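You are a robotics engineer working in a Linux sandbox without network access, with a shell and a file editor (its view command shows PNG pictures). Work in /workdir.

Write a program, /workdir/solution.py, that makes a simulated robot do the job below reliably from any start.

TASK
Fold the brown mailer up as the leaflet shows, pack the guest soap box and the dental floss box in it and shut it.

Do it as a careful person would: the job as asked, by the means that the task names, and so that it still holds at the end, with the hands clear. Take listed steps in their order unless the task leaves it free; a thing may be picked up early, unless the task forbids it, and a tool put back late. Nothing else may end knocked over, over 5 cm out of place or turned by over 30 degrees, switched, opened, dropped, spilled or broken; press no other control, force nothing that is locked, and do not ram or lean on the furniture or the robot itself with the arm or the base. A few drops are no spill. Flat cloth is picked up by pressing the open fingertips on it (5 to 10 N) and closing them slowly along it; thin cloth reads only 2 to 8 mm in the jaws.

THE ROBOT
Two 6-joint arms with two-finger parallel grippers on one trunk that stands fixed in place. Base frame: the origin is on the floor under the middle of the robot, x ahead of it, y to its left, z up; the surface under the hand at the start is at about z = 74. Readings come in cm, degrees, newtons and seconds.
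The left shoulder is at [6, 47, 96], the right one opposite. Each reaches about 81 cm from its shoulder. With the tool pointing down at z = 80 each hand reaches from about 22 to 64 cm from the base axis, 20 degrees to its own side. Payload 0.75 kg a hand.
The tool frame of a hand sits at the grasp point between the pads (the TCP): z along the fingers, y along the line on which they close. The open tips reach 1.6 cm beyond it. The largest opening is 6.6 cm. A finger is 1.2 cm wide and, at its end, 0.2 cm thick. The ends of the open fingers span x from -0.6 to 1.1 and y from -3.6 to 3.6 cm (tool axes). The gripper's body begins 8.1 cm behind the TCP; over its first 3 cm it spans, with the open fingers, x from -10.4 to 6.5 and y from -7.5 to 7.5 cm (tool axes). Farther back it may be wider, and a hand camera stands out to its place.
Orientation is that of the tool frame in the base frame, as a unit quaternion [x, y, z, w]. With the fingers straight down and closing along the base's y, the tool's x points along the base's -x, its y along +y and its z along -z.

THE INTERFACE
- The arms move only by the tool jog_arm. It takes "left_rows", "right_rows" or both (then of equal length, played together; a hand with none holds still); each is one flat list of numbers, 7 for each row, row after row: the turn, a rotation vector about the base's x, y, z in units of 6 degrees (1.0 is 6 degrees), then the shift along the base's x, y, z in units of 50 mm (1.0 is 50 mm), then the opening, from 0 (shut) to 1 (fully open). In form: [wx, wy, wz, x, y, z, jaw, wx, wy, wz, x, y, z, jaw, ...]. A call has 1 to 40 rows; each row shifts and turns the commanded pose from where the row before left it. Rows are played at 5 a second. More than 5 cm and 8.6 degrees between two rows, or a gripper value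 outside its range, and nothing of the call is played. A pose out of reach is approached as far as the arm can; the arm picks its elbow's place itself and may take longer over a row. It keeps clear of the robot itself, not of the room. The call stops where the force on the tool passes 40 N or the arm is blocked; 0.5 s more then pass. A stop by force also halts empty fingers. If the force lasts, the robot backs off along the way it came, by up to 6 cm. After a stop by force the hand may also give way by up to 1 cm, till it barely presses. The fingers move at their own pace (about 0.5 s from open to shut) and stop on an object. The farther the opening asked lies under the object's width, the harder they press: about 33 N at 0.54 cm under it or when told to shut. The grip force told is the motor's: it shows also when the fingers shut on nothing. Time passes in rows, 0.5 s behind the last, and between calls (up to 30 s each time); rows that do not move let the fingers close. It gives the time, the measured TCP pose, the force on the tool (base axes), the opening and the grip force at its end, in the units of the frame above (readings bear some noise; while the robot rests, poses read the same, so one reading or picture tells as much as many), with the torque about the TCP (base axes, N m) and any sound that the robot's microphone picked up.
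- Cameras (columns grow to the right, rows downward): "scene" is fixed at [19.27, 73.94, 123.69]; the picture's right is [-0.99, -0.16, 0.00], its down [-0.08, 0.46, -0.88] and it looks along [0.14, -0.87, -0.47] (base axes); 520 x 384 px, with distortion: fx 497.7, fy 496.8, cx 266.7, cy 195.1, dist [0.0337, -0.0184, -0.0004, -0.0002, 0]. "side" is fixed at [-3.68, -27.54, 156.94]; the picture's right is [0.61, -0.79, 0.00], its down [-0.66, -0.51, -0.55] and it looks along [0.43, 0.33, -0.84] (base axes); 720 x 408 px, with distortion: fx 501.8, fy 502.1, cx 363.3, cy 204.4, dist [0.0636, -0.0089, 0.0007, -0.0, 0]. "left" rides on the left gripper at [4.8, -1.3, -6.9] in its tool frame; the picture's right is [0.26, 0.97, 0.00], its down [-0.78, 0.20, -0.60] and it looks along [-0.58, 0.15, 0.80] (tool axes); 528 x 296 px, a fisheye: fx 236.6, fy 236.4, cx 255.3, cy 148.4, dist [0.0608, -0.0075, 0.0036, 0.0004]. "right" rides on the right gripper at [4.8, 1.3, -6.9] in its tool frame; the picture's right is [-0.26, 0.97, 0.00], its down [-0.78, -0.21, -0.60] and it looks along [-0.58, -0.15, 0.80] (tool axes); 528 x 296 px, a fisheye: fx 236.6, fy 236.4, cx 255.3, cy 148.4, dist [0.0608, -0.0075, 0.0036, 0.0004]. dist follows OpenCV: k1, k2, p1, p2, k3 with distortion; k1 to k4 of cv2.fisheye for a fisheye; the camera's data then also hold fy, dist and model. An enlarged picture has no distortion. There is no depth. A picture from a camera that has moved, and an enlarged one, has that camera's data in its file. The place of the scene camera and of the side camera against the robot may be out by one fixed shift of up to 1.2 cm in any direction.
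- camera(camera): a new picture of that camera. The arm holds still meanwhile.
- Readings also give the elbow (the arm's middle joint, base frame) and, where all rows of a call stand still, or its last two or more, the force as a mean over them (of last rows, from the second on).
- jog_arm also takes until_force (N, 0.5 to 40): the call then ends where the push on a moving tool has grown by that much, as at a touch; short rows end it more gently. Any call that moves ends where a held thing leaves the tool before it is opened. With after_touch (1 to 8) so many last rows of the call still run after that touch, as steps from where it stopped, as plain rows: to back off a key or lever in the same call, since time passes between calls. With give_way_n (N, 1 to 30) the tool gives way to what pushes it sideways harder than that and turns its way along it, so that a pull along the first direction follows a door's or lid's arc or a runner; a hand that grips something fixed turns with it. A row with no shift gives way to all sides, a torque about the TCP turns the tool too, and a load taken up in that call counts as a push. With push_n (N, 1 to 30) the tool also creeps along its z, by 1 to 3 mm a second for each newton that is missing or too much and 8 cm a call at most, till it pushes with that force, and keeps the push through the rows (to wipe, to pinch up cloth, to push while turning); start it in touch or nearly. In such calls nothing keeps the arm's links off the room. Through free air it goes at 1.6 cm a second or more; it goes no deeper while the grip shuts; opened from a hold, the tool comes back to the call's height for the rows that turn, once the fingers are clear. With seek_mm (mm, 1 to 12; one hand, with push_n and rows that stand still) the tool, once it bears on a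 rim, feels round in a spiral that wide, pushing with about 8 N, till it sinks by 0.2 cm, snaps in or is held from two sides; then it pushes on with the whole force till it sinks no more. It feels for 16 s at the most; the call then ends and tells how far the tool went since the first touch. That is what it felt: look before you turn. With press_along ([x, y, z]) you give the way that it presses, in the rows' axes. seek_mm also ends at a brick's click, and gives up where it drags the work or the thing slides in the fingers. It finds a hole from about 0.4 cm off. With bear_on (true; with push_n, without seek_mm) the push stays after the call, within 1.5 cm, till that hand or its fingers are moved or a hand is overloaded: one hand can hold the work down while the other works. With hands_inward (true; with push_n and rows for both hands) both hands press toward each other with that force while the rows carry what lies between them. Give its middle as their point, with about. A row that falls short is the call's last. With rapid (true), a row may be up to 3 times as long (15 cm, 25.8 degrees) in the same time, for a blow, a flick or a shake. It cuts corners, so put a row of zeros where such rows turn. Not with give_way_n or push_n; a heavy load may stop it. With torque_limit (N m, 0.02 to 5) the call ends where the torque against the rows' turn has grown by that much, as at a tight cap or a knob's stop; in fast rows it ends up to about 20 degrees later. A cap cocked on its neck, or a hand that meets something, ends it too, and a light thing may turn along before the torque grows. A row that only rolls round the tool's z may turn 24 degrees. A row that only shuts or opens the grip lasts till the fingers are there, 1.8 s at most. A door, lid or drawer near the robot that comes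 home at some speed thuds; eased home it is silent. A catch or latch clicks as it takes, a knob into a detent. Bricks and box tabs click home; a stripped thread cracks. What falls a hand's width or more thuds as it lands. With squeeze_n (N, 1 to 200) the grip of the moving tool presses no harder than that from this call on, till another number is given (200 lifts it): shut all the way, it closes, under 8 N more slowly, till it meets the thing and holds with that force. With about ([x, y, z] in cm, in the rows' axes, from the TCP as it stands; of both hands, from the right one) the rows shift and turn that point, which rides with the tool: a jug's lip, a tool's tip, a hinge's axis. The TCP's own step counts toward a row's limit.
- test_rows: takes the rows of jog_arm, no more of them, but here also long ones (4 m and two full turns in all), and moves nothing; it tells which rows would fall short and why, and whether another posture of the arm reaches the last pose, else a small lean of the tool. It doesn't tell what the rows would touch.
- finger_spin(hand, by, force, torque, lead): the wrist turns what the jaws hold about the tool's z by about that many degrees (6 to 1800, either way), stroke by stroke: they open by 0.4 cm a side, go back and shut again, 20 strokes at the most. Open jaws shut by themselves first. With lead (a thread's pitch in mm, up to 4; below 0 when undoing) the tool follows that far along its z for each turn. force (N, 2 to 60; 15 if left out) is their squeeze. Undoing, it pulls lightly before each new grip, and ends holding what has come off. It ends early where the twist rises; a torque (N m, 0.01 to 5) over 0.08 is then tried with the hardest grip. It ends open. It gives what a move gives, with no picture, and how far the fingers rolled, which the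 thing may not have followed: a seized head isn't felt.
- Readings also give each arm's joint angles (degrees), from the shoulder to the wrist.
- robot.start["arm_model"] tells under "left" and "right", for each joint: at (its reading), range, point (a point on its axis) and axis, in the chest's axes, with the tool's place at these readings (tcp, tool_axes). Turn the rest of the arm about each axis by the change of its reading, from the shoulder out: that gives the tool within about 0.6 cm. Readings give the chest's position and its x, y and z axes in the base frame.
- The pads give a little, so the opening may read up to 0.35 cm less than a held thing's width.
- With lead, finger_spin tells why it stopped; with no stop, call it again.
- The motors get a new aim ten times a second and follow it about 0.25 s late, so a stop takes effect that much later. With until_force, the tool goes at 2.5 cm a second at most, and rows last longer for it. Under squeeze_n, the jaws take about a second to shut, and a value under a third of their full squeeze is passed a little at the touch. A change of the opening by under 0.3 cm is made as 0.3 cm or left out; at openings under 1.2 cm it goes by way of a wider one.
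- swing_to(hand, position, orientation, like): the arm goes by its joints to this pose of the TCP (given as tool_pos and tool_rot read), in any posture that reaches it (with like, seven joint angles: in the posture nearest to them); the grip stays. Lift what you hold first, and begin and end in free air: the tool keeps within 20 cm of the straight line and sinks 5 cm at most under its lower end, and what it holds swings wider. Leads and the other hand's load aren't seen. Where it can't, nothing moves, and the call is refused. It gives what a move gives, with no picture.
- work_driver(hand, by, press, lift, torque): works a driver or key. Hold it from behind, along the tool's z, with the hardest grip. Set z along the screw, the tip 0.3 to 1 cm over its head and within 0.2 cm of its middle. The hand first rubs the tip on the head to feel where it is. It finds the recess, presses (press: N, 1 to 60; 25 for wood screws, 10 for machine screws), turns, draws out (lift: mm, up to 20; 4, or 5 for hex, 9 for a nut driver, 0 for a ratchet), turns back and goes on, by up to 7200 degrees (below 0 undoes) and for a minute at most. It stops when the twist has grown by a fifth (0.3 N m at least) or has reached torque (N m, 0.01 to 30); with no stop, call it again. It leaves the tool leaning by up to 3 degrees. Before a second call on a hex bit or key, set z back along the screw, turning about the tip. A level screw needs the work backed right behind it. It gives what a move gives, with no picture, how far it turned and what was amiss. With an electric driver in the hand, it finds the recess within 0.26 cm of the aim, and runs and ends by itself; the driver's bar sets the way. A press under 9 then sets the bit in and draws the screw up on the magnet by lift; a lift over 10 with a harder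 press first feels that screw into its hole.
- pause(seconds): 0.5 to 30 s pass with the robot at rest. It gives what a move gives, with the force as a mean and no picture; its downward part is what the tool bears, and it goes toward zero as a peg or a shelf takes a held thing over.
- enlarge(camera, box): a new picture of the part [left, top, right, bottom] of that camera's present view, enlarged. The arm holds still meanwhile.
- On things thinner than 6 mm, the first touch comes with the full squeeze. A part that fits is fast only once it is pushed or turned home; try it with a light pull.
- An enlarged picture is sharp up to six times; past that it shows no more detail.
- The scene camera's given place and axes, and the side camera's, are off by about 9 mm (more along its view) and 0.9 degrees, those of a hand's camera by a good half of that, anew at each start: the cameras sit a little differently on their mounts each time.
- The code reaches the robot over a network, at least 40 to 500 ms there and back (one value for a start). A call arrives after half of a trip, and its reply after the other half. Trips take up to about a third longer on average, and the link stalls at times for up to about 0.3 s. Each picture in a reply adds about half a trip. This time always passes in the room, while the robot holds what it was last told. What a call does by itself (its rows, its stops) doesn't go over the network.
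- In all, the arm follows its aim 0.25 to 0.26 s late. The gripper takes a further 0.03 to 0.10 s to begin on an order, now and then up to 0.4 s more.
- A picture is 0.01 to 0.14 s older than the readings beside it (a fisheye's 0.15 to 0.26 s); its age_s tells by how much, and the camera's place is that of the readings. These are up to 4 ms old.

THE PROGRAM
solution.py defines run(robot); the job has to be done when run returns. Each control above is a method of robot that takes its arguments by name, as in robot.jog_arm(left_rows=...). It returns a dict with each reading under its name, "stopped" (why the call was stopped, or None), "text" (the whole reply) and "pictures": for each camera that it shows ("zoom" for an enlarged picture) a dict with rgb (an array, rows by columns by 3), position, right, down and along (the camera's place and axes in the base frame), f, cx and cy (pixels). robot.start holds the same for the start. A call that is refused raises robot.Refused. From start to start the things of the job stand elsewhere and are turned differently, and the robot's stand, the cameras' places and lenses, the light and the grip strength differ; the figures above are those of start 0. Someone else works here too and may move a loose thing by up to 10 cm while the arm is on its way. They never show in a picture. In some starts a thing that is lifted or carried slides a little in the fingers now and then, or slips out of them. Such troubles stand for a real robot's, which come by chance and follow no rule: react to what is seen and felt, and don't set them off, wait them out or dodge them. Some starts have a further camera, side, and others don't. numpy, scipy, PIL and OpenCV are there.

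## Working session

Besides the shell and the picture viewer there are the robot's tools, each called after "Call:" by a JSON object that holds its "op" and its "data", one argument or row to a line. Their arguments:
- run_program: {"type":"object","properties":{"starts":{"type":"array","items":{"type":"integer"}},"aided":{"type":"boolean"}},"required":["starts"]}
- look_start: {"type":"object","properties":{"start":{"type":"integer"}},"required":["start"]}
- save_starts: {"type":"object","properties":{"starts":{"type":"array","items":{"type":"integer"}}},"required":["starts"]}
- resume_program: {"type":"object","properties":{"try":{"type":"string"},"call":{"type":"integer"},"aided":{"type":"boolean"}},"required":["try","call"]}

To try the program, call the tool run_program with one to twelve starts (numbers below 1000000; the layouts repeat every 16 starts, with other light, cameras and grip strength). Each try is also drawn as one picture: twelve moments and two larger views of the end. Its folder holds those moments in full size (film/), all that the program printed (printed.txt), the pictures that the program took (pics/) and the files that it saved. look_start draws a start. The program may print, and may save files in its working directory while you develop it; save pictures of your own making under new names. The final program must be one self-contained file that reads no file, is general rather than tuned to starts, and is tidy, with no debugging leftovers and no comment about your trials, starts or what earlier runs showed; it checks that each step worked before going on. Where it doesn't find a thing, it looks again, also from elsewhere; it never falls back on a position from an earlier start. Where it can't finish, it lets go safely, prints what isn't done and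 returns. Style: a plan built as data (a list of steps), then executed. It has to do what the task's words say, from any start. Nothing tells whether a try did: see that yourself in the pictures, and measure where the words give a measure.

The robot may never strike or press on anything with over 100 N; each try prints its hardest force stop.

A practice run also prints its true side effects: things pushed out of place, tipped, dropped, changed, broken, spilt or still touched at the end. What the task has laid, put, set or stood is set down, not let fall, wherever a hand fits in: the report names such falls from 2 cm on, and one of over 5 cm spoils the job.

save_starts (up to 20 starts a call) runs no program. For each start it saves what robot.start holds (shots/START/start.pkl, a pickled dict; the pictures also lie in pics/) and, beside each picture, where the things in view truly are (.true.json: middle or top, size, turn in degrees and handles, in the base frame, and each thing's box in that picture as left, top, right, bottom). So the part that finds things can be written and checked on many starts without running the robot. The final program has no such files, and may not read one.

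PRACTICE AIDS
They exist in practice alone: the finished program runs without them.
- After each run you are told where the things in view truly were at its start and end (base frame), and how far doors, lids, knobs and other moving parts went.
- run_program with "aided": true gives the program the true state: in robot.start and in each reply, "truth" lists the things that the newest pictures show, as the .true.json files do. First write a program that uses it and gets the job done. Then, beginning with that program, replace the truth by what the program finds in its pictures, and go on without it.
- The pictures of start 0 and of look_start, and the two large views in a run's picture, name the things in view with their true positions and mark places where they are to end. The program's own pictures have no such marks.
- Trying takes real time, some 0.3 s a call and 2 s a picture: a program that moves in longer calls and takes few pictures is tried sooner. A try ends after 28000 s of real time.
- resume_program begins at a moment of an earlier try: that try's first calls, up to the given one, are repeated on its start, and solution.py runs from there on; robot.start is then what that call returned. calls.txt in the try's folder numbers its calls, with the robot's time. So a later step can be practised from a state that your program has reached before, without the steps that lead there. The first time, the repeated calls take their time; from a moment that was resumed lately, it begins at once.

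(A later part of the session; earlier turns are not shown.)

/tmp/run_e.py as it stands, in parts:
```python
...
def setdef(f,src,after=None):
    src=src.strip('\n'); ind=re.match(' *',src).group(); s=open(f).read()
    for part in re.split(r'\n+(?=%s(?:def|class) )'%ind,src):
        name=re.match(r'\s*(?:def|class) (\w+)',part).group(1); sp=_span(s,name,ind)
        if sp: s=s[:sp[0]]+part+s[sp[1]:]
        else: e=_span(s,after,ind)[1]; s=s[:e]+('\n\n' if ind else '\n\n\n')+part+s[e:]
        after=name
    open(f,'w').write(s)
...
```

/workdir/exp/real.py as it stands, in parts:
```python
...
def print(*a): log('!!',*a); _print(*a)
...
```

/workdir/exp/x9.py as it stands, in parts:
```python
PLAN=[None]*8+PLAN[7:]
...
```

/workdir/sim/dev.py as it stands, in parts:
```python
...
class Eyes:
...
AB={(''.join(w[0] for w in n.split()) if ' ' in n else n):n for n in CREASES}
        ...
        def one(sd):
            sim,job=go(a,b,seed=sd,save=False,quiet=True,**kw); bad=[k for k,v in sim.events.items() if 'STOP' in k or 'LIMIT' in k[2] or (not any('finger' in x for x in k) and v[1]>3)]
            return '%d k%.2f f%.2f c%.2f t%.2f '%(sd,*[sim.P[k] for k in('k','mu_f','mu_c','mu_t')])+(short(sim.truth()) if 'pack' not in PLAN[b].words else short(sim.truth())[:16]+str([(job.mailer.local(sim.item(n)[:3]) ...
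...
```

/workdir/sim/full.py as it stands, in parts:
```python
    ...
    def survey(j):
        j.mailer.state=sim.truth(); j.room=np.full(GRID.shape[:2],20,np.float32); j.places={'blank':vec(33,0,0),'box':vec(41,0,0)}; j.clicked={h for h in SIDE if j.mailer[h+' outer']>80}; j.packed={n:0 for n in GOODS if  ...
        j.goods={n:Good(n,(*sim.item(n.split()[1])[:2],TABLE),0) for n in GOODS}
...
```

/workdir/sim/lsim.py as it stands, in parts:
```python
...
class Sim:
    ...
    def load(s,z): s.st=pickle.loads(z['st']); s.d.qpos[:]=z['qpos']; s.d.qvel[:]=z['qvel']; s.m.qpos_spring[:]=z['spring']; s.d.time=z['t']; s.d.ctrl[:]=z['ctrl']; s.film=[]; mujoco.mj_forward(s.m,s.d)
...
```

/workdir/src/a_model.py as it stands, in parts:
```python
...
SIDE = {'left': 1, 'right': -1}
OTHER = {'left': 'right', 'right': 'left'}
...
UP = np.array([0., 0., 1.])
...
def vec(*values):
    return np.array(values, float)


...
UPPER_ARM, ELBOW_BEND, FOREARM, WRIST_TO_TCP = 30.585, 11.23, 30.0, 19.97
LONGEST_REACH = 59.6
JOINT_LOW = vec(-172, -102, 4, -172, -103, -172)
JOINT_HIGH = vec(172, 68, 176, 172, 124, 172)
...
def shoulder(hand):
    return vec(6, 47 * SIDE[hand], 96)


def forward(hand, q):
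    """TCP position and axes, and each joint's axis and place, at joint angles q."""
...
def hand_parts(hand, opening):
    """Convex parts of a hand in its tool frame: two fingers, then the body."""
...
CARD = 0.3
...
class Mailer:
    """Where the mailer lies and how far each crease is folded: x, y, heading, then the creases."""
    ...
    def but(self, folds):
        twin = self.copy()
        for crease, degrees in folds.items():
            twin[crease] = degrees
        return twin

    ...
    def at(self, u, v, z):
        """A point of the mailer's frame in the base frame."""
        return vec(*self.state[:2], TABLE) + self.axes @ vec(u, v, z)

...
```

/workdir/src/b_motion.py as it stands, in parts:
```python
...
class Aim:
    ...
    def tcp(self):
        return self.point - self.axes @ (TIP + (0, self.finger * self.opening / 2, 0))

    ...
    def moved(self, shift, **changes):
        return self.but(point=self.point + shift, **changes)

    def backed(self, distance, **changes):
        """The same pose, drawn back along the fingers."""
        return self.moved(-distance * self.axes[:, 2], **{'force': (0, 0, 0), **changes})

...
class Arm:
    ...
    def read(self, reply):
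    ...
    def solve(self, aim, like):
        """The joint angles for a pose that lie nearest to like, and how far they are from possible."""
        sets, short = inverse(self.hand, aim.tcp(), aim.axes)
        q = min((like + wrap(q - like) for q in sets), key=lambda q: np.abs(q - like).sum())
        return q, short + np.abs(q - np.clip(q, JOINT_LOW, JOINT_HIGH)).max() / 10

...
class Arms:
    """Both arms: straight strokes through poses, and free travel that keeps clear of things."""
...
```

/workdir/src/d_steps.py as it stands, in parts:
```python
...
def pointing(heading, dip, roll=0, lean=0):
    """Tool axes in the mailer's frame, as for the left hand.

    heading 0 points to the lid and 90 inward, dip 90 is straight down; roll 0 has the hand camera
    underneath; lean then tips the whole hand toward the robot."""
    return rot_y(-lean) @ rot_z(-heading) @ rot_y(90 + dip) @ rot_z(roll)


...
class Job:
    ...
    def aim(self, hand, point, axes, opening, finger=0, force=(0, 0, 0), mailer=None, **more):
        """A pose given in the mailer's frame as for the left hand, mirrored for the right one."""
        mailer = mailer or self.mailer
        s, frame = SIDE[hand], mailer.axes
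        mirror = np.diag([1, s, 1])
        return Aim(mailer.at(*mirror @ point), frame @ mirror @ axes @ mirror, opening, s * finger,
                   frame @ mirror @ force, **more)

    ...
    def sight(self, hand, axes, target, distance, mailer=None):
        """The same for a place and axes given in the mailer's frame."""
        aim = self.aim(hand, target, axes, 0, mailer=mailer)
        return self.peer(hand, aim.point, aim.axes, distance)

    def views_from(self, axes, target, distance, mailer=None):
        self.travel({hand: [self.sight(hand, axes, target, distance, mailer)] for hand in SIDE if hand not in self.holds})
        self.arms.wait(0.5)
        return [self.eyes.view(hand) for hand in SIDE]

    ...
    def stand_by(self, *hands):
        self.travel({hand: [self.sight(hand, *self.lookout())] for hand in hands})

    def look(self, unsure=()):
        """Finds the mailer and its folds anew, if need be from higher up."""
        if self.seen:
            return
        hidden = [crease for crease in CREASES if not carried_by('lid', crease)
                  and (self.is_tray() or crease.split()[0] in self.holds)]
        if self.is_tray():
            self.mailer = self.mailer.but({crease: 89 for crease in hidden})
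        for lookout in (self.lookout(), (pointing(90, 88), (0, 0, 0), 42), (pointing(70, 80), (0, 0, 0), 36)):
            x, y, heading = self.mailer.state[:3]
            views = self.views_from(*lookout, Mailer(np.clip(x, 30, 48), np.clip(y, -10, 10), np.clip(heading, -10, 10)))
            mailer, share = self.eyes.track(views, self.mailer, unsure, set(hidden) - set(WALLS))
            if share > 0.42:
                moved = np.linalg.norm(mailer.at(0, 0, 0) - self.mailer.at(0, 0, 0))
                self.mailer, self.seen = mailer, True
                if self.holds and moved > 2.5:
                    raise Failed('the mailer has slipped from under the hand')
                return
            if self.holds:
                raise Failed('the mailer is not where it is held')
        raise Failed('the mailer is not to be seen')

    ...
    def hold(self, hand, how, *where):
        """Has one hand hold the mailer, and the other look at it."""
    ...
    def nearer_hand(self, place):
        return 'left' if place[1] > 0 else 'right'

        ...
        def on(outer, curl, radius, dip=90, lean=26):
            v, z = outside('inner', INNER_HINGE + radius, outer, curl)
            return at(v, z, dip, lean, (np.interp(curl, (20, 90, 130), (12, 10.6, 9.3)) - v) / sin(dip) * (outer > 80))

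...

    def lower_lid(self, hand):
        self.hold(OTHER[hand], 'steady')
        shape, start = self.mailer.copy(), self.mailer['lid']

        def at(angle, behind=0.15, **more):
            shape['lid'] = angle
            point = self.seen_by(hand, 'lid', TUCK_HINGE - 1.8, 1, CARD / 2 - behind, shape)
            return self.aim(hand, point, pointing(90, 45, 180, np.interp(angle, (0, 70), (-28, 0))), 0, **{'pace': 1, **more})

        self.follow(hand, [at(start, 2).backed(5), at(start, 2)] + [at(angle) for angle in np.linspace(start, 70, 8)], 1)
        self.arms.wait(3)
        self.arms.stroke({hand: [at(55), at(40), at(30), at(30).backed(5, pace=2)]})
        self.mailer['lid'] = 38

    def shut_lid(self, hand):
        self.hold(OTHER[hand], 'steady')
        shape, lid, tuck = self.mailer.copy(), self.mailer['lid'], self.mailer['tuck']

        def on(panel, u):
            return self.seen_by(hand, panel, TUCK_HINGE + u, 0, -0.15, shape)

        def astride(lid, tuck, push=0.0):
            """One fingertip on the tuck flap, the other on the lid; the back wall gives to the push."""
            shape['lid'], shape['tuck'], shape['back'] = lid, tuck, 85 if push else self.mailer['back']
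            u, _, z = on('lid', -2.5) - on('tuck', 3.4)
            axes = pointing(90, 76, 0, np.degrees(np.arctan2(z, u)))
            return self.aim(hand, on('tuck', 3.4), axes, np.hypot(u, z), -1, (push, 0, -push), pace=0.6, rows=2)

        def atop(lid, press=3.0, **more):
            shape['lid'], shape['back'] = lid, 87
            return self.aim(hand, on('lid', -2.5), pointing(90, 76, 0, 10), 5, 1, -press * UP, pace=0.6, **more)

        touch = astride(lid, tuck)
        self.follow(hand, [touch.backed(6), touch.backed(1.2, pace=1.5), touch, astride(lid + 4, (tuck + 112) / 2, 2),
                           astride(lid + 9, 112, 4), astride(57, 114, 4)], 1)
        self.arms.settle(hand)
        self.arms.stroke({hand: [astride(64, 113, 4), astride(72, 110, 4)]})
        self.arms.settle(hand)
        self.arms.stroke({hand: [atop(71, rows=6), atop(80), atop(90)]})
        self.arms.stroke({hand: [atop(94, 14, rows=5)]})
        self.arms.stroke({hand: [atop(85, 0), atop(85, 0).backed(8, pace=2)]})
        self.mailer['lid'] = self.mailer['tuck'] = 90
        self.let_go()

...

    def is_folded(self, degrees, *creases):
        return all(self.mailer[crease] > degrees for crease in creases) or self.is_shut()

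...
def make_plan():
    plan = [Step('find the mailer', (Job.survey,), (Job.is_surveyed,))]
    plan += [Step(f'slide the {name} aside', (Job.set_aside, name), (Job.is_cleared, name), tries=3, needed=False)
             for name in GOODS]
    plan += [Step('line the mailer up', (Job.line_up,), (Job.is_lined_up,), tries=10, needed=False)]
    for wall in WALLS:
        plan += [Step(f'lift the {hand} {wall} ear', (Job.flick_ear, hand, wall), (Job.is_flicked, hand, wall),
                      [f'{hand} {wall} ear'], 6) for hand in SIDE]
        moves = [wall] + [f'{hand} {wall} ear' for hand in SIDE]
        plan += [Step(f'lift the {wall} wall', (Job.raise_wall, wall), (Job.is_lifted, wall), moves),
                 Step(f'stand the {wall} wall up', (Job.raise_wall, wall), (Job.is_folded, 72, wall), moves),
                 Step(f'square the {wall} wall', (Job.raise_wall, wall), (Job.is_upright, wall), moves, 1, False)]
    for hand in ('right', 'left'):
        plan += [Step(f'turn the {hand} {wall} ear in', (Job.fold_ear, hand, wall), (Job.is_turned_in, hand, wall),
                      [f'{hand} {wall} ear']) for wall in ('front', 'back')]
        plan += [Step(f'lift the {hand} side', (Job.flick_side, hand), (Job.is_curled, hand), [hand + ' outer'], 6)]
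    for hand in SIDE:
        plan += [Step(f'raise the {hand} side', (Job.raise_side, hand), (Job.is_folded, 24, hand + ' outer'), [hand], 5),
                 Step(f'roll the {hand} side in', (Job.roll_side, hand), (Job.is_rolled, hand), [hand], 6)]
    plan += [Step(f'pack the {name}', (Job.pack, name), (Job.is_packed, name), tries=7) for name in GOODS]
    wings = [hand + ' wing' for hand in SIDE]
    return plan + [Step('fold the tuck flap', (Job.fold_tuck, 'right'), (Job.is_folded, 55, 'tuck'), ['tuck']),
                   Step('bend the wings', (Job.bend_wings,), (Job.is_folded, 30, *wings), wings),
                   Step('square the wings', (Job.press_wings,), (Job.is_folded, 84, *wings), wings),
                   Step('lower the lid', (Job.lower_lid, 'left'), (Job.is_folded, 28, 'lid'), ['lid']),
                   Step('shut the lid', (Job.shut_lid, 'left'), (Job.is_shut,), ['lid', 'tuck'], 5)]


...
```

```bash
cd /workdir && export OMP_NUM_THREADS=1 && sed -i "s/j.clicked={h for h in SIDE if j.mailer\[h+' outer'\]>80}/j.secured=Counter({h:1 for h in SIDE if j.mailer[h+' outer']>80})/" sim/full.py && cat > /tmp/q2.py <<'EOF'
import sys
sys.path.insert(0,'/workdir/sim')
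sys.argv=['x']
exec(open('/workdir/sim/dev.py').read().split("if __name__")[0])
sim=Sim(-1,0,0); job=Job(sim)
for nm,(axes,target,dist) in enumerate([(pointing(50, 90), (4, 27, 0), 38),(pointing(90, 90), (2, 5, 0), 38),(pointing(90, 72, 65), (-3, 6, 0), 21), (pointing(90, 88), (0, 7, 0), 19),(pointing(100, 55, -20), (2, 0, 5), 22), (pointing(100, 50, -90), (9, 5, 0), 22),(pointing(90, 75, -70), (5, 7, 0), 22), (pointing(30, 75, -50), (4, 12, 0), 22),(pointing(80, 48), (2, 2, 7), 29),(pointing(85, 68), (0, 7, 2), 27),(pointing(90, 88), (0, 0, 0), 42), (pointing(70, 80), (0, 0, 0), 36)]):
    a=job.sight('left',axes,target,dist); P=[p@a.axes.T+a.tcp() for p in hand_parts('left',6.6)]
    qs=[job.arms['left'].solve(job.sight('left',axes,target,dist,Mailer(x,y,0)),vec(40,20,90,0,60,0)) for x in(30,34,42,48) for y in(-9,0,9)]
    print(nm,'min v',np.array([p[:,1].min() for p in P]),'q5',round(min(abs(q[4]) for q,e in qs)),'excess',round(max(e for q,e in qs),1))
EOF
python3 /tmp/q2.py; I="back=85,front=85,be=85,fe=84,x=40.3"
python3 sim/dev.py 21 21 "init=$I,lo=43,li=9" seeds=6 mu_f=1.5| cut -c1-2,27-
```

```text
0 min v [33.5 27.1 26.7 33.  22.7 28.7] q5 81 excess 0.0
1 min v [11.7 11.7 12.3 16.4  2.6 10.6] q5 82 excess 5.0
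2 min v [ 6.4 13.7  6.5 14.5  7.8 10.3] q5 37 excess 0.0
3 min v [ 7.1  7.1  7.8 11.8 -1.9  6.1] q5 49 excess 2.8
4 min v [ 9.7  8.9 12.2 15.6  5.9 11.4] q5 42 excess 0.0
5 min v [15.2 10.1 12.8 16.6 16.2 16.3] q5 42 excess 0.0
6 min v [13.7  5.9  5.7 11.3  7.8  9.8] q5 42 excess 0.1
7 min v [14.6  6.   5.5  8.2 12.6  9.8] q5 34 excess 0.0
8 min v [18.8 17.6 21.7 25.  16.7 21.4] q5 23 excess 0.0
9 min v [18.1 17.2 18.9 22.7 11.  17.8] q5 41 excess 0.0
10 min v [ 9.5  9.5 10.2 14.3  0.6  8.5] q5 86 excess 6.0
11 min v [11.4  7.9  8.6 13.9  1.7  8.8] q5 64 excess 0.0
1 M 41.7 -0.7 -1 | front=87 back=87 lbe=90 lfe=90 lo=90 lt=90 li=90 rbe=84 rfe=84 21/left_hand/tuck
2 M 41.3 0.1 2 | front=86 back=85 lbe=90 lfe=90 lo=90 lt=90 li=90 rbe=85 rfe=82 
3 M 39.6 -0.2 2 | front=87 back=85 lbe=90 lfe=90 lo=90 lt=90 li=90 rbe=81 rfe=83 
4 M 40.3 0.1 -3 | front=86 back=86 lbe=90 lfe=90 lo=90 lt=90 li=90 rbe=86 rfe=83 
5 M 39.6 -0.1 0 | front=87 back=85 lbe=90 lfe=90 lo=90 lt=90 li=90 rbe=83 rfe=84 
6 M 41.3 0.4 1 | front=86 back=85 lbe=90 lfe=90 lo=90 lt=90 li=90 rbe=87 rfe=84 
```

```bash
cd /workdir && export OMP_NUM_THREADS=1 && tools/e <<'EOF'
sub(D,"(pointing(90, 88), (0, 7, 0), 19)","(pointing(90, 80), (0, 8, 0), 19)")
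sub(D,"self.views_from(pointing(90, 90), (2, 5, 0), 38)","self.views_from(pointing(90, 89), (2, 5, 0), 38)")
sub(D,"(pointing(90, 88), (0, 0, 0), 42), (pointing(70, 80), (0, 0, 0), 36)","(pointing(90, 84), (0, 0, 0), 42), (pointing(70, 77), (0, 0, 0), 36)")
EOF
sed -i 's/(pointing(90, 88), (0, 7, 0), 19)/(pointing(90, 80), (0, 8, 0), 19)/; s/(pointing(90, 88), (0, 0, 0), 42), (pointing(70, 80)/(pointing(90, 84), (0, 0, 0), 42), (pointing(70, 77)/; s/(pointing(90, 90), (2, 5/(pointing(90, 89), (2, 5/; s/qs=\[job.arms\[.left.\].solve(\(job.sight(.left.,axes,target,dist,Mailer(x,y,0))\),vec(40,20,90,0,60,0))/qs=[job.arms["left"].solve(\1,job.arms["left"].posture([\1]))/' /tmp/q2.py; python3 /tmp/q2.py | cut -c1-70; (python3 sim/full.py 3 1 > /tmp/f1 2>&1 &  python3 sim/full.py 10 2 > /tmp/f2 2>&1; wait); cut -c1-190 /tmp/f1; cut -c1-190 /tmp/f2 | grep "UNDONE\|/\|Trouble\|done\|shut"
```

```text
0 min v [33.5 27.1 26.7 33.  22.7 28.7] q5 81 excess 0.0
1 min v [12.3 12.3 13.  17.1  3.3 11.3] q5 81 excess 4.4
2 min v [ 6.4 13.7  6.5 14.5  7.8 10.3] q5 37 excess 0.0
3 min v [10.2 10.2 11.4 15.2  2.1  9.7] q5 40 excess 0.0
4 min v [ 9.7  8.9 12.2 15.6  5.9 11.4] q5 42 excess 0.0
5 min v [15.2 10.1 12.8 16.6 16.2 16.3] q5 42 excess 0.0
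6 min v [13.7  5.9  5.7 11.3  7.8  9.8] q5 42 excess 0.1
7 min v [14.6  6.   5.5  8.2 12.6  9.8] q5 34 excess 0.0
8 min v [18.8 17.6 21.7 25.  16.7 21.4] q5 23 excess 0.0
9 min v [18.1 17.2 18.9 22.7 11.  17.8] q5 41 excess 0.0
10 min v [12.  12.  13.  16.9  3.5 11.3] q5 81 excess 3.3
11 min v [12.8  9.4 10.2 15.4  3.5 10.4] q5 59 excess 0.0
find mailer t34 M 43.6 0.8 -67 |   
slide guest soap box aside t51 M 43.6 0.8 -67 |  [63.  35.6 74.9 94.8  0. ]  UNDONE
slide guest soap box aside t68 M 43.6 0.8 -67 |  [60.8 36.3 74.9 97.   0. ]  
slide dental floss box aside t84 M 43.6 0.8 -67 |  [ 29.8 -23.5  74.8   4.4   0. ]  UNDONE
slide dental floss box aside t99 M 43.6 0.8 -67 |  [ 32.6 -27.6  74.8  -3.5   0. ]  UNDONE
slide dental floss box aside t114 M 43.6 0.8 -67 |  [ 34.6 -31.9  74.8 -10.8   0. ]  
line mailer up t126 M 35.5 1.5 -22 |   UNDONE
line mailer up t138 M 33.4 0.3 -4 |   
lift left back ear t165 M 33.5 0.4 -4 | lbe=16  
lift right back ear t194 M 33.5 0.2 -4 | rbe=27  
lift back wall t226 M 32.8 -0.9 -2 | back=29 lbe=22  right/LIMIT3 1 
stand back wall up t263 M 41.3 0.0 -0 | back=79 lbe=-11 rbe=-11  
square back wall t292 M 41.0 -0.1 -0 |   UNDONE
Trouble with "lift the left front ear": stopped in row 10 (left hand): the force on the tool passed its limit
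lift left front ear t325 M 41.0 -0.0 -0 |   STOP/stopped in row 10 (left hand): t 40 UNDONE
lift left front ear t362 M 41.0 0.0 -0 | lfe=23  
lift right front ear t400 M 41.0 -0.3 -0 | rfe=19  
lift front wall t433 M 41.1 0.4 -2 | front=31 rfe=23  left inner/left_hand 13 
Trouble with "stand the front wall up": stopped in row 2 (right hand): the force on the tool passed its limit
stand front wall up t458 M 40.7 -3.6 4 | front=77 lfe=-17 rfe=-14  right wing/right_hand 12 STOP/stopped in row 2 (right hand): t 40 
line mailer up t470 M 41.1 -0.4 1 |   
square front wall t500 M 40.8 -0.2 -0 | front=81 lfe=-11  right wing/right_hand 16 left wing/left_hand 3 UNDONE
turn right front ear in t534 M 41.0 -0.2 1 | rfe=82  
turn right back ear in t558 M 41.0 -0.3 1 | rbe=85  
lift right side t579 M 41.0 -0.2 0 | ri=14 ERR M 0.1 -0.0 0 | ri=-9 right/LIMIT-singular 9 
turn left front ear in t614 M 40.8 0.0 0 | lfe=81 ERR M 0.1 -0.0 -0 | ri=-9 
turn left back ear in t637 M 40.8 0.0 0 | lbe=85 ERR M 0.1 0.0 -0 | ri=-9 
lift left side t658 M 40.8 0.0 0 | li=14 ERR M 0.0 0.0 -0 | li=-9 ri=-9 
raise left side t692 M 40.8 -0.3 1 | front=86 lo=36 ERR M -0.0 -0.1 -0 | li=-8 ri=-9 
roll left side in t720 M 40.9 -0.5 1 | back=85 lbe=90 lfe=90 lo=90 lt=90 li=90 ERR M -0.1 -0.1 -0 | lbe=-13 lfe=-13 ri=-9 
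raise right side t757 M 40.7 -0.5 1 | front=90 ro=32 ri=18 ERR M -0.1 0.0 1 | lbe=-13 lfe=-13 ri=-10 
roll right side in t785 M 40.5 -0.6 -0 | rbe=90 rfe=90 ro=90 rt=90 ri=90  
pack guest soap box t836 M 40.6 -0.1 -4 | front=85 [ 41.3   2.8  75.2 175.5   0. ]  
pack dental floss box t873 M 40.3 -0.4 -3 |  [ 40.6  -3.4  75.1 176.8   0. ]  
fold tuck flap t910 M 40.6 -0.2 -3 | front=90 lid=9 tuck=64 ERR M 0.2 0.1 -0 | tuck=11 
bend wings t942 M 40.7 -0.2 -4 | front=84 lw=45 lt=81 rw=45 rt=83 ERR M 0.1 -0.0 -0 | tuck=11 
square wings t965 M 40.2 -0.2 -4 | lw=81 li=86 rw=83 ri=86 ERR M 0.1 -0.1 -0 | tuck=11 lw=9 rw=9 
lower lid t1000 M 40.2 -0.1 -3 | lid=36 lw=85  
square wings t1030 M 39.7 -0.4 -3 | rw=88  
shut lid t1072 M 39.7 -0.4 -4 | lid=18 ERR M 0.0 -0.0 -0 | tuck=9 left/LIMIT9 0 left/LIMIT3 78 left_hand/tuck 5 UNDONE
lower lid t1109 M 39.7 -0.4 -4 | back=90 lid=37  
shut lid t1140 M 40.4 -0.3 -8 | lid=93 tuck=85 lw=98 rw=98 ERR M -0.0 0.1 1 | lw=-11 rw=-13 
The mailer is packed and shut.
slide guest soap box aside t49 M 32.9 -10.9 36 |  [41.9 28.7 74.9 21.6  0. ]  UNDONE
line mailer up t75 M 33.1 -0.5 7 |   UNDONE
lift front wall t317 M 41.0 0.3 -1 | front=31  left inner/left_hand 10 right inner/right_hand 9 
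Trouble with "lower the lid": stopped in row 2 (left hand): the force on the tool passed its limit
Trouble with "lower the lid": stopped in row 1 (left hand): the force on the tool passed its limit
Trouble with "lower the lid": stopped in row 1 (left hand): the force on the tool passed its limit
lower lid t851 M 41.9 -0.1 -0 |   left/LIMIT9 0 STOP/stopped in row 2 (left hand): th 40 STOP/stopped in row 1 (left hand): th 40 UNDONE
lower lid t888 M 41.9 0.0 -0 | back=90 lid=32  left/LIMIT9 0 
shut lid t920 M 42.2 -0.0 -2 | lid=92 tuck=87 rw=98 ERR M -0.1 -0.0 0 | rw=-10 left/LIMIT9 0 
The mailer is packed and shut.
```

```bash
cd /workdir && export OMP_NUM_THREADS=1 && grep -n "def aim" -A8 sim/lsim.py | cut -c1-300; cat > /tmp/q3.py <<'EOF'
import sys
sys.path.insert(0,'/workdir/sim')
A=sys.argv[1:]; sys.argv=['x']
exec(open('/workdir/sim/dev.py').read().split("if __name__")[0])
# dry run of each step's strokes: joint margins, reach, singularity
class Dry:
    Refused=Refused
    def __init__(s,sim): s.r=sim.read(); s.start=s.r
    def __getattr__(s,n): return lambda **k:s.r
sim=Sim(-1,0,0)
def check(i,init,pos):
    job=Job(Dry(sim)); job.mailer=Mailer(*pos); job.places={'blank':vec(*pos[:2],0),'box':vec(41 if pos[0]<37 else pos[0],pos[1],0)}
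    for n,v in init.items():
        for nn in([n] if n in AB else ['l'+n,'r'+n]): job.mailer[AB[nn]]=v
    job.secured=Counter({h:1 for h in SIDE if job.mailer[h+' outer']>80})
    job.look=lambda *a:job.stand_by(*[h for h in SIDE if h not in job.holds]); job.arms.settle=lambda *a,**k:0; job.arms.take=lambda r:0
    job.stand_by(*SIDE); W={}
    def play(tracks,**k):
        for h,t in tracks.items():
            for q,o,f in t:
                for j in range(6): m=min(q[j]-JOINT_LOW[j],JOINT_HIGH[j]-q[j]); W[h[0]+'q%d'%(j+1)]=min(W.get(h[0]+'q%d'%(j+1),99),m)
                W[h[0]+'sing']=min(W.get(h[0]+'sing',99),abs(q[4])-9); W[h[0]+'jump']=min(W.get(h[0]+'jump',99),40-np.abs(q-job.arms[h].wanted).max())
                W[h[0]+'reach']=min(W.get(h[0]+'reach',99),3*(LONGEST_REACH-np.linalg.norm(forward(h,q)[3][3]-shoulder(h)))); job.arms[h].wanted=q
    job.arms.play=play; st=PLAN[i]; st.act[0](job,*st.act[1:]); return {k:round(v) for k,v in W.items() if v<(1 if 'sing' in k else 3)}
T=dict(back=86,front=86,be=90,fe=90,o=90,t=90,i=90)
cases=[(4,{}),(5,{}),(6,dict(be=16)),(7,dict(back=30,be=22)),(8,dict(back=79,be=-10)),(9,dict(back=85)),(10,dict(back=85)),(11,dict(back=85,fe=16)),(12,dict(back=85,front=30,fe=22))]+[(i,dict(back=85,front=85,be=-10,fe=-10)) for i in range(14,20)]+[(20,dict(back=85,front=85)),(21,dict(back=85,front=85,lo=43)),(21,dict(back=85,front=85,lo=50,lt=55,li=50)),(22,dict(back=85,front=85)),(23,dict(back=85,front=85,ro=43)),(26,T),(27,dict(T,tuck=72,lid=6)),(28,dict(T,tuck=72,w=45,lid=6)),(29,dict(T,tuck=72,w=92,lid=3)),(30,dict(T,tuck=72,w=92,lid=37))]
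for i,init in cases:
    if A and str(i) not in A: continue
    x=33 if i<8 else 41; out=[]
    for d in[(0,0,0),(2,2,4),(2,-2,-4),(-2,2,-4),(-2,-2,4),(2,2,-4),(2,-2,4)]:
        w=check(i,init,(x+d[0],d[1],d[2]))
        if w: out.append('%d,%d,%d:'%d+','.join('%s=%d'%kv for kv in w.items()))
    if out: print(i,PLAN[i].words,*out)
EOF
python3 /tmp/q3.py; cp /tmp/q3.py tools/margins.py
```

```text
116:    def aim(s,h,p,R):
117-        sets,short=inverse(h,p,R); q0=s.st['q'][h]; q=min((q0+wrap(q-q0) for q in sets),key=lambda q:np.abs(q-q0).sum()); qc=np.clip(q,JOINT_LOW-3,JOINT_HIGH+3)
118-        if short>0.05 or np.abs(q-qc).max()>0.5: e=s.events.setdefault((s.tag,h,'LIMIT%d'%(np.abs(q-qc).argmax() if short<=0.05 else 9)),[s.d.time,0]); e[1]=max(e[1],short,np.abs(q-qc).max())
119-        return qc
120-    def pause(s,seconds): s.wait(seconds+0.2); return s.read()
121-    def jog_arm(s,left_rows=None,right_rows=None,squeeze_n=None):
122-        rows={h:np.reshape(r,(-1,7)) for h,r in(('left',left_rows),('right',right_rows)) if r is not None}; s.calls+=1
123-        n={len(r) for r in rows.values()}; assert len(n)==1; n=n.pop(); assert 1<=n<=40
124-        for r in rows.values():
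6 lift the back wall 0,0,0:lq4=-2,rq4=-2 2,2,4:rq4=-2 2,-2,-4:lq4=-2 2,2,-4:rq4=-2 2,-2,4:lq4=-2
29 lower the lid 2,-2,-4:lreach=0 2,2,-4:lreach=0 2,-2,4:lreach=0
30 shut the lid 0,0,0:lreach=0 2,2,4:lreach=0 2,-2,-4:lreach=0 -2,-2,4:lreach=0 2,2,-4:lreach=0 2,-2,4:lreach=0
```

```bash
cd /workdir && export OMP_NUM_THREADS=1 && grep -n "LONGEST_REACH =\|UPPER_ARM.*=\|WRIST_TO_TCP =" src/a_model.py | head -3; python3 - <<'EOF'
import pickle
s=pickle.load(open('/workdir/shots/1/start.pkl','rb'))
m=s['arm_model']['left']; print([j['range'] for j in (m['joints'] if isinstance(m,dict) else m)])
EOF
cat > /tmp/q4.py <<'EOF'
exec(open('/workdir/tools/margins.py').read().split('for i,init in cases')[0])
s0=Arms.stroke
def stroke(s,paths,**k):
    for h,p in paths.items():
        if h=='left': print([round(float(np.linalg.norm(a.tcp()-a.axes[:,2]*WRIST_TO_TCP-shoulder(h))),1) for a in [s[h].aim]+p],end=' ')
    s0(s,paths,**k)
Arms.stroke=stroke
for i,init in cases[-2:]: check(i,init,(41,0,0)); print()
EOF
python3 /tmp/q4.py
```

```text
75:UPPER_ARM, ELBOW_BEND, FOREARM, WRIST_TO_TCP = 30.585, 11.23, 30.0, 19.97
76:LONGEST_REACH = 59.6
[58.4, 58.4] [58.4, 56.8, 55.0, 53.1, 51.3, 49.6, 48.0, 46.5, 45.1] [45.1, 47.3, 49.8, 51.6, 50.9] 
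[60.3, 59.2] [59.2, 59.0, 55.4, 51.2, 48.2] [48.2, 46.9, 45.9] [45.9, 50.8, 50.5, 50.2] [50.2, 50.2] [50.2, 50.3, 49.5] Traceback (most recent call last):
  File "<stdin>", line 3, in <module>
KeyError: 'joints'
```

```bash
cd /workdir && python3 - <<'EOF'
import pickle
s=pickle.load(open('/workdir/shots/1/start.pkl','rb'))
m=s['arm_model']['left']; print({k:(v if k=='range' else type(v)) for k,v in m.items()})
EOF
```

```text
{'at': <class 'list'>, 'range': [[-175.0, 175.0], [-104.0, 70.0], [0.0, 0.0], [2.0, 178.0], [-175.0, 175.0], [-105.0, 126.0], [-175.0, 175.0]], 'point': <class 'list'>, 'axis': <class 'list'>, 'slides': <class 'list'>, 'tcp': <class 'list'>, 'tool_axes': <class 'list'>}
```

```bash
cd /workdir && export OMP_NUM_THREADS=1 && tools/e <<'EOF'
sub(D,"""    def lower_lid(self, hand):
        self.hold(OTHER[hand], 'steady')
""","""    def hand_for_lid(self):
        \"\"\"Has the farther hand steady the mailer, and names the other one.\"\"\"
        holder = next(iter(self.holds), OTHER[self.nearer_hand(self.mailer.at(0, 0, 0))])
        self.hold(holder, 'steady')
        return OTHER[holder]

    def lower_lid(self):
        hand = self.hand_for_lid()
""")
sub(D,"""    def shut_lid(self, hand):
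        self.hold(OTHER[hand], 'steady')
""","""    def shut_lid(self):
        hand = self.hand_for_lid()
""")
sub(D,"TUCK_HINGE - 1.8, 1, CARD / 2 - behind, shape)","TUCK_HINGE - 1.8, 1.5, CARD / 2 - behind, shape)")
sub(D,"pointing(90, 45, 180, np.interp","pointing(90, 40, 180, np.interp")
sub(D,"axes = pointing(90, 76, 0, np.degrees","axes = pointing(90, 66, 0, np.degrees")
sub(D,"pointing(90, 76, 0, 10)","pointing(90, 66, 0, 10)")
sub(D,"(Job.lower_lid, 'left')","(Job.lower_lid,)")
sub(D,"(Job.shut_lid, 'left')","(Job.shut_lid,)")
sub(D,"(Job.is_folded, 84, *wings), wings)","(Job.is_square, *wings), wings)")
setdef(D,'''    def is_square(self, *wings):
        return self.is_folded(76 if self.mailer['lid'] > 28 else 84, *wings)
''',after='is_folded')
sub(D,"(pointing(90, 84), (0, 0, 0), 42)","(pointing(90, 84), (0, 0, 0), 40)")
sub(D,"np.clip(x, 30, 48), np.clip(y, -10, 10)","np.clip(x, 30, 46), np.clip(y, -8, 8)")
EOF
python3 tools/margins.py 29 30; cat > /tmp/q4.py <<'EOF'
exec(open('/workdir/tools/margins.py').read().split('for i,init in cases')[0])
s0=Arms.stroke
def stroke(s,paths,**k):
    if 'left' in paths:
        for a in paths['left']: s0(s,{'left':[a]}); print(s['left'].wanted[3:].round(),end='')
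Arms.stroke=stroke
check(*cases[2],(33,0,0))
EOF
python3 /tmp/q4.py; echo; python3 sim/dev.py 29 30 "init=back=86,front=86,be=90,fe=90,o=(90,90),t=(90,90),i=(90,90),w=92,tuck=72,x=41" seeds=10 | cut -c1-2,27- | sed 's/[lr][bf]e=[0-9]* //g; s/[lr][oti]=[0-9]* //g'
```

```text
29 lower the lid 2,2,-4:lreach=1 2,-2,4:rreach=1
[ 76.  44. -36.][ 77.  44. -38.][ 77.  43. -34.][ 77.  42. -35.][ 77.  42. -35.][ 84.  38. -45.][ 93.  34. -57.][105.  32. -71.][118.  31. -87.][ 132.   32. -104.][ 145.   35. -119.][ 155.   39. -131.][ 163.   45. -142.][ 170.   51. -150.][ 174.   58. -157.][ 168.   50. -149.][ 160.   42. -138.][ 149.   36. -124.][ 134.   32. -106.][ 134.   32. -106.][ 134.   32. -106.][ 128.   34. -104.]
1 M 43.0 -0.8 2 | front=85 back=91 lid=84 tuck=93 lw=92 rw=90 
2 M 43.4 0.5 -7 | front=85 back=91 lid=86 tuck=92 lw=91 rw=92 
3 M 40.4 -0.3 1 | front=85 back=91 lid=87 tuck=91 lw=89 rw=92 
4 M 41.1 0.1 -5 | front=85 back=91 lid=87 tuck=91 lw=92 rw=93 
5 M 40.6 0.2 -3 | front=85 back=91 lid=85 tuck=93 lw=90 rw=94 
6 M 42.1 0.3 -1 | front=85 back=91 lid=87 tuck=91 lw=91 rw=92 
7 M 40.3 -0.3 0 | front=85 back=91 lid=87 tuck=91 lw=92 rw=92 
8 M 40.5 -1.6 1 | front=85 back=91 lid=87 tuck=91 lw=89 rw=94 
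9 M 41.8 -0.7 -0 | front=85 back=91 lid=86 tuck=92 lw=92 rw=92 
10 M 43.0 -1.7 12 | front=87 back=88 lid=45 tuck=62 lw=92 rw=91 
```

```bash
cd /workdir && export OMP_NUM_THREADS=1 && tools/e <<'EOF'
sub(D,"(3, 62, 32) if flat","(3, 59, 31) if flat")
EOF
I="init=back=86,front=86,be=90,fe=90,o=(90,90),t=(90,90),i=(90,90),w=92,tuck=72,x=41"
python3 sim/dev.py 29 30 "$I" seed=10 tr=0,35,70,4 | sed 's/[lr][bf]e=[0-9]* //g; s/[lr][oti]=[0-9]* //g' | cut -c1-260 | awk 'NR<5 || NR>13'
```

```text
29 lower the lid t=33 M 40.9 -1.5 0 | front=86 back=91 lid=37 tuck=71 lw=92 rw=91 ri=90
     max  lid=68 |     L top/Lf 15N@13; lid/Rf 2N@23
30 shut the lid t=60 M 43.0 -1.7 12 | front=87 back=88 lid=45 tuck=62 lw=92 rw=91 ri=90
     max  lid=86 tuck=95 |     L top/Lf 14N@33; Rf/tuck 4N@46; lid/Rf 12N@47
43.2 (-3.85 -0.67 13.73) (1.24 -0.64 12.81) M 40.9 -1.5 0 | back=90 lid=36 
44.0 (-4.03 -0.54 13.73) (1.07 -0.49 12.81) M 40.9 -1.5 0 | back=90 lid=36 
44.8 (-4.28 -0.54 13.94) (0.80 -0.46 12.94) M 40.9 -1.5 0 | back=90 lid=36 
45.6 (-4.06 -0.43 13.96) (1.02 -0.39 12.99) M 40.9 -1.5 0 | back=90 lid=36 
46.4 (-3.11 -0.11 12.09) (1.25 -0.28 12.00) M 41.3 -1.6 2 | lid=44 tuck=88 
47.2 (-4.00 -0.05 9.64) (-0.50 -0.92 10.96) M 43.1 -1.8 13 | lid=59 tuck=93 
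48.0 (-4.54 0.02 8.11) (-1.35 -0.81 10.01) M 43.1 -1.8 13 | lid=68 tuck=91 
48.8 (-4.61 0.36 8.47) (-1.40 -0.48 10.41) M 43.1 -1.7 13 | lid=64 tuck=91 
49.6 (-4.72 0.73 8.76) (-1.50 -0.08 10.70) M 43.1 -1.7 13 | lid=62 tuck=90 
50.4 (-4.79 1.39 9.10) (-1.66 0.61 11.13) M 43.1 -1.7 13 | lid=59 tuck=90 
51.2 (-5.67 1.47 6.87) (-2.78 0.77 9.46) M 43.1 -1.7 13 | back=91 lid=67 tuck=88 
52.0 (-5.97 1.54 6.38) (-3.00 0.84 9.14) M 43.1 -1.7 13 | back=91 lid=69 tuck=83 
52.8 (-7.48 2.42 7.62) (-3.10 1.46 9.46) M 43.1 -1.7 13 | back=91 lid=68 
53.6 (-8.55 2.92 8.03) (-3.70 2.06 8.95) M 42.9 -1.7 12 | back=91 lid=72 
54.4 (-8.81 3.03 6.73) (-3.97 2.14 7.63) M 42.9 -1.7 12 | back=91 lid=81 
55.2 (-8.86 3.04 6.40) (-4.02 2.14 7.32) M 42.9 -1.7 12 | front=90 back=91 lid=83 
56.0 (-8.90 3.05 5.93) (-4.05 2.15 6.88) M 42.9 -1.7 12 | front=91 back=91 lid=85 tuck=56 
56.8 (-8.98 3.02 5.95) (-4.13 2.13 6.88) M 42.9 -1.7 12 | front=91 back=91 lid=85 tuck=55 
57.6 (-10.47 1.36 12.19) (-5.62 0.53 13.10) M 42.9 -1.7 12 | lid=45 tuck=62 
58.4 (-11.00 0.27 14.28) (-6.16 -0.63 15.18) M 42.9 -1.7 12 | lid=45 tuck=62 
59.2 (-11.03 0.31 14.28) (-6.20 -0.63 15.18) M 43.0 -1.7 12 | lid=45 tuck=62 
60.0 (-11.03 0.31 14.28) (-6.20 -0.63 15.18) M 43.0 -1.7 12 | lid=45 tuck=62 
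```

```bash
cd /workdir && export OMP_NUM_THREADS=1 && tools/e <<'EOF'
sub(D,"""        on = self.aim(hand, (-0.8, 8.3, 6.55), pointing(90, 36, 180), 6)
        return [on.backed(4).moved(2 * UP), on.moved(0.8 * UP), on.but(force=-14 * UP, rows=4)]""","""        on = self.aim(hand, (-0.8, 8.6, 6.5), pointing(90, 48, 180), 6, force=(0, -1, -22), rows=4)
        return [on.backed(4).moved(2 * UP), on.moved(0.8 * UP, force=(0, 0, 0)), on]""")
EOF
I="init=back=86,front=86,be=90,fe=90,o=(90,90),t=(90,90),i=(90,90),w=92,tuck=72,x=41"
python3 sim/dev.py 29 30 "$I" seeds=20 | cut -c1-2,27- | sed 's/[lr][bf]e=[0-9]* //g; s/[lr][oti]=[0-9]* //g'
```

```text
FAer has slipped from under the hand')
FAer has slipped from under the hand')
FAer has slipped from under the hand')
FAer has slipped from under the hand')
1 M 43.0 -1.9 -4 | front=88 back=91 lid=45 tuck=44 lw=92 rw=90 
2 M 41.1 0.7 5 | front=88 back=90 lid=48 tuck=47 lw=91 rw=92 
3 M 41.9 -0.8 0 | front=87 back=91 lid=45 tuck=20 lw=89 rw=92 
4 M 33.8 0.5 26 | front=86 back=89 tuck=73 lw=92 rw=93 29/left_hand/lid
5 M 40.2 0.5 -3 | front=86 back=88 lid=45 tuck=25 lw=90 rw=94 
6 M 40.9 1.3 4 | front=88 back=89 lid=49 tuck=51 lw=91 rw=93 
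7 M 38.5 -1.5 2 | front=89 back=87 lid=45 tuck=58 lw=92 rw=92 
8 M 41.7 -2.7 -1 | front=87 back=90 lid=49 tuck=45 lw=90 rw=94 
9 M 42.8 -1.5 -7 | front=85 back=87 lid=47 tuck=51 lw=91 rw=92 
10 M 34.4 -1.6 -27 | front=86 back=87 tuck=71 lw=92 rw=91 29/lid/right_hand
11 M 40.8 -1.1 -5 | front=88 back=90 lid=45 tuck=50 lw=91 rw=93 
12 M 37.5 -1.2 -25 | front=86 back=85 lid=14 tuck=71 lw=95 rw=93 
13 M 41.8 1.1 -3 | front=85 back=87 lid=45 tuck=26 lw=93 rw=90 
14 M 43.5 -1.0 -4 | front=85 back=88 lid=47 tuck=53 lw=94 rw=92 
15 M 34.3 -2.1 -24 | front=86 back=86 lid=3 tuck=71 lw=93 rw=93 29/lid/right_hand
16 M 41.9 -1.8 1 | front=87 back=88 lid=47 tuck=44 lw=93 rw=94 
17 M 31.8 -0.8 -27 | front=86 back=90 tuck=73 lw=90 rw=93 29/lid/right_hand
18 M 34.2 0.4 28 | front=87 back=88 tuck=72 lw=90 rw=92 
19 M 37.4 -1.4 -21 | front=88 back=86 lid=14 tuck=74 lw=92 rw=92 
20 M 40.9 -0.1 0 | front=85 back=91 lid=46 tuck=41 lw=89 rw=94 
```

```bash
cd /workdir && export OMP_NUM_THREADS=1; I="init=back=86,front=86,be=90,fe=90,o=(90,90),t=(90,90),i=(90,90),w=92,tuck=72,x=41"
python3 sim/dev.py 29 29 "$I" seed=18 tr=1,4,16,2 | sed 's/[lr][bf]e=[0-9]* //g; s/[lr][oti]=[0-9]* //g' | cut -c1-200 | head -24;  python3 sim/dev.py 29 30 "$I" seed=20 | sed 's/[lr][bf]e=[0-9]* //g; s/[lr][oti]=[0-9]* //g' | cut -c1-260
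```

```text
29 lower the lid t=33 M 34.2 0.4 28 | front=87 back=89 tuck=72 lw=90 rw=92 ri=90
     max  lid=9 |     R top/Rf 12N@12; R outer/Rf 18N@12; Lf/lid 2N@24; L_hand/lid 2N@27
4.2 (0.07 18.58 16.86) (-6.33 17.18 17.63) M 40.9 0.0 -0 |  
4.6 (1.39 19.07 15.81) (-5.11 17.92 15.83) M 40.9 0.0 -0 |  
5.0 (1.42 19.06 15.83) (-5.08 17.92 15.83) M 40.9 0.0 -0 |  
5.4 (1.42 19.06 15.83) (-5.08 17.92 15.83) M 40.9 0.0 -0 |  
5.8 (1.42 19.06 15.82) (-5.08 17.92 15.83) M 40.9 0.0 -0 |  
6.2 (1.42 19.06 15.82) (-5.08 17.92 15.83) M 40.9 0.0 -0 |  
6.6 (1.42 19.06 15.82) (-5.08 17.92 15.83) M 40.9 0.0 -0 |  
7.0 (1.42 19.06 15.82) (-5.08 17.92 15.83) M 40.9 0.0 -0 |  
7.4 (1.41 19.06 15.82) (-5.08 17.92 15.83) M 40.9 0.0 -0 |  
7.8 (1.41 19.06 15.82) (-5.08 17.92 15.83) M 40.9 0.0 -0 |  
8.2 (1.41 19.06 15.82) (-5.08 17.92 15.83) M 40.9 0.0 -0 |  
8.6 (1.41 19.06 15.82) (-5.08 17.92 15.83) M 40.9 0.0 -0 |  
9.0 (1.41 19.06 15.82) (-5.08 17.92 15.83) M 40.9 0.0 -0 |  
9.4 (1.41 19.06 15.82) (-5.09 17.92 15.83) M 40.9 0.0 -0 |  
9.8 (1.41 19.06 15.82) (-5.09 17.92 15.83) M 40.9 0.0 -0 |  
10.2 (1.41 19.06 15.82) (-5.09 17.92 15.83) M 40.9 0.0 -0 |  
10.6 (1.41 19.06 15.82) (-5.09 17.92 15.83) M 40.9 0.0 -0 |  
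11.0 (1.41 19.06 15.82) (-5.09 17.92 15.83) M 40.9 0.0 -0 |  
11.8 (1.41 19.06 15.82) (-5.09 17.92 15.83) M 40.9 0.0 -0 |  
12.2 (1.39 18.96 15.82) (-5.11 17.82 15.83) M 40.9 0.1 -0 |  
12.6 (1.38 18.93 15.82) (-5.12 17.79 15.83) M 41.0 0.2 -0 |  
13.0 (1.38 18.93 15.82) (-5.12 17.79 15.83) M 41.0 0.2 -0 |  
29 lower the lid t=32 M 40.9 -0.1 0 | front=87 back=91 lid=36 tuck=74 lw=91 rw=93 ri=86
     max  lid=64 |     L top/Lf 8N@10; lid/Rf 3N@23; L wing/Lf 4N@23
30 shut the lid t=59 M 40.9 -0.1 0 | front=85 back=91 lid=46 tuck=41 lw=89 rw=94 ri=86
     max  lid=86 tuck=117 |     L top/Lf 7N@32; L wing/Lf 5N@32; Rf/tuck 5N@43; lid/Rf 12N@50
```

```bash
cd /workdir && export OMP_NUM_THREADS=1; I="init=back=86,front=86,be=90,fe=90,o=(90,90),t=(90,90),i=(90,90),w=92,tuck=72,x=41"
python3 sim/dev.py 29 29 "$I" seed=20 tr=1,7.5,11.2,1 | sed 's/[lr][bf]e=[0-9]* //g' | cut -c1-120 | tail -n +3 | tail -12;  python3 sim/dev.py 29 29 "$I" seed=18 tr=0,9,12.5,1 | sed 's/[lr][bf]e=[0-9]* //g' | cut -c1-120 | tail -n +3 | tail -12
```

```text
8.8 (-3.48 10.64 10.39) (2.52 10.62 10.40) M 40.8 -0.0 0 | ri=93 
9.0 (-3.54 9.82 9.46) (2.46 9.79 9.46) M 40.8 -0.0 0 | ri=93 
9.2 (-3.58 9.21 8.44) (2.42 9.18 8.42) M 40.8 -0.0 0 | ri=92 
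9.4 (-3.56 8.50 7.44) (2.44 8.47 7.46) M 40.8 -0.0 0 | ri=92 
9.6 (-3.65 8.27 7.23) (2.35 8.22 7.26) M 40.8 -0.0 0 | ri=92 
9.8 (-3.63 8.26 7.23) (2.37 8.21 7.27) M 40.8 -0.0 0 | ri=92 
10.0 (-3.63 8.26 7.23) (2.37 8.21 7.27) M 40.8 -0.0 0 | ri=92 
10.2 (-3.71 8.31 6.92) (2.29 8.26 6.93) M 40.8 -0.0 0 | ri=91 
10.4 (-3.80 8.38 6.47) (2.18 8.31 6.46) M 40.8 -0.0 0 | ri=91 
10.6 (-3.80 8.36 6.46) (2.19 8.28 6.46) M 40.8 -0.0 0 | ri=91 
10.8 (-3.80 8.35 6.46) (2.19 8.27 6.45) M 40.8 -0.0 0 | ri=91 
11.0 (-3.80 8.34 6.46) (2.20 8.27 6.45) M 40.8 -0.0 0 | ri=91 
9.2 (2.30 -10.92 10.22) (-3.70 -10.87 10.22) M 40.9 0.0 -0 |  
9.4 (2.33 -10.19 9.25) (-3.67 -10.15 9.25) M 40.9 0.0 -0 |  
9.6 (2.34 -9.50 8.18) (-3.66 -9.46 8.19) M 40.9 0.0 -0 |  
9.8 (2.37 -8.74 7.20) (-3.63 -8.74 7.21) M 40.9 0.0 -0 |  
10.0 (2.36 -8.56 7.00) (-3.64 -8.57 7.01) M 40.9 0.0 -0 |  
10.6 (2.40 -8.63 6.93) (-3.60 -8.63 6.93) M 40.9 0.0 -0 |  
10.8 (2.16 -8.74 7.29) (-3.84 -8.73 7.26) M 40.9 0.0 -0 |  
11.6 (1.97 -8.91 6.70) (-4.03 -8.90 6.69) M 40.9 0.0 -0 |  
11.8 (1.74 -9.09 5.84) (-4.25 -9.10 5.87) M 40.9 0.0 -0 |  
12.0 (1.75 -9.08 5.83) (-4.24 -9.10 5.84) M 40.9 0.1 -0 |  
12.2 (1.75 -9.09 5.82) (-4.23 -9.08 5.83) M 40.9 0.1 -0 |  
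12.4 (1.75 -9.09 5.82) (-4.23 -9.09 5.83) M 40.9 0.2 -0 |  
```

```bash
cd /workdir && export OMP_NUM_THREADS=1 && tools/e <<'EOF'
sub(D,"(-0.8, 8.6, 6.5), pointing(90, 48, 180), 6, force=(0, -1, -22), rows=4)","(-0.8, 8.3, 6.55), pointing(90, 36, 180), 6, force=-22 * UP, rows=4)")
sub(B,"within=0.25","within=0.15")
EOF
I="init=back=86,front=86,be=90,fe=90,o=(90,90),t=(90,90),i=(90,90),w=93,tuck=72,x=41"
python3 sim/dev.py 29 30 "$I" seeds=20 | cut -c1-2,27- | sed 's/[lr][bf]e=[0-9]* //g; s/[lr][oti]=[0-9]* //g'| grep -v "lid=[89][0-9]"; grep -n "noise" sim/lsim.py | cut -c1-330 | head -4
```

```text
FAin row 1 (left hand): the force on the tool passed its limit')
1 M 42.6 -0.8 0 | front=89 back=90 lid=45 tuck=59 lw=94 rw=91 
5 M 40.8 0.2 -4 | front=86 back=88 lid=43 tuck=41 lw=91 rw=95 
7 M 40.8 -0.4 2 | front=89 back=86 lid=44 tuck=59 lw=94 rw=93 
10 M 42.7 -1.6 12 | front=85 back=91 lid=50 tuck=25 lw=93 rw=92 
13 M 41.8 0.2 -1 | front=85 back=85 tuck=71 lw=94 rw=91 29/STOP/stopped in row 1 (left
16 M 42.1 -2.4 -3 | front=88 back=88 lid=47 tuck=50 lw=94 rw=95 
19 M 40.6 -1.8 -11 | front=87 back=87 lid=45 tuck=44 lw=93 rw=93 
20 M 40.6 -0.1 0 | front=85 back=85 lid=47 tuck=76 lw=90 rw=95 
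12:    def __init__(s,layout=-1,seed=0,noise=1.0,**kw):
13:        rng=s.rng=np.random.default_rng(seed); s.noise=noise; U=lambda a,b:(a+b)/2+(rng.uniform(a,b)-(a+b)/2)*(noise>0)
64:        s.off={h:rng.normal(0,1,6)*np.array([.08,.06,.08,.15,.15,.3])*noise for h in SIDE}
132:                p,R=st['cmd'][h]; st['cmd'][h]=(p+r[i,3:6]*5,from_rotvec(r[i,:3]*6)@R); q1[h]=s.aim(h,st['cmd'][h][0]+s.rng.normal(0,.06,3)*s.noise,from_rotvec(s.rng.normal(0,.25,3)*s.noise)@st['cmd'][h][1]) if np.abs(r[i,:6]).max()>1e-3 else q0[h]; st['jaw'][h]=r[i,6]
```

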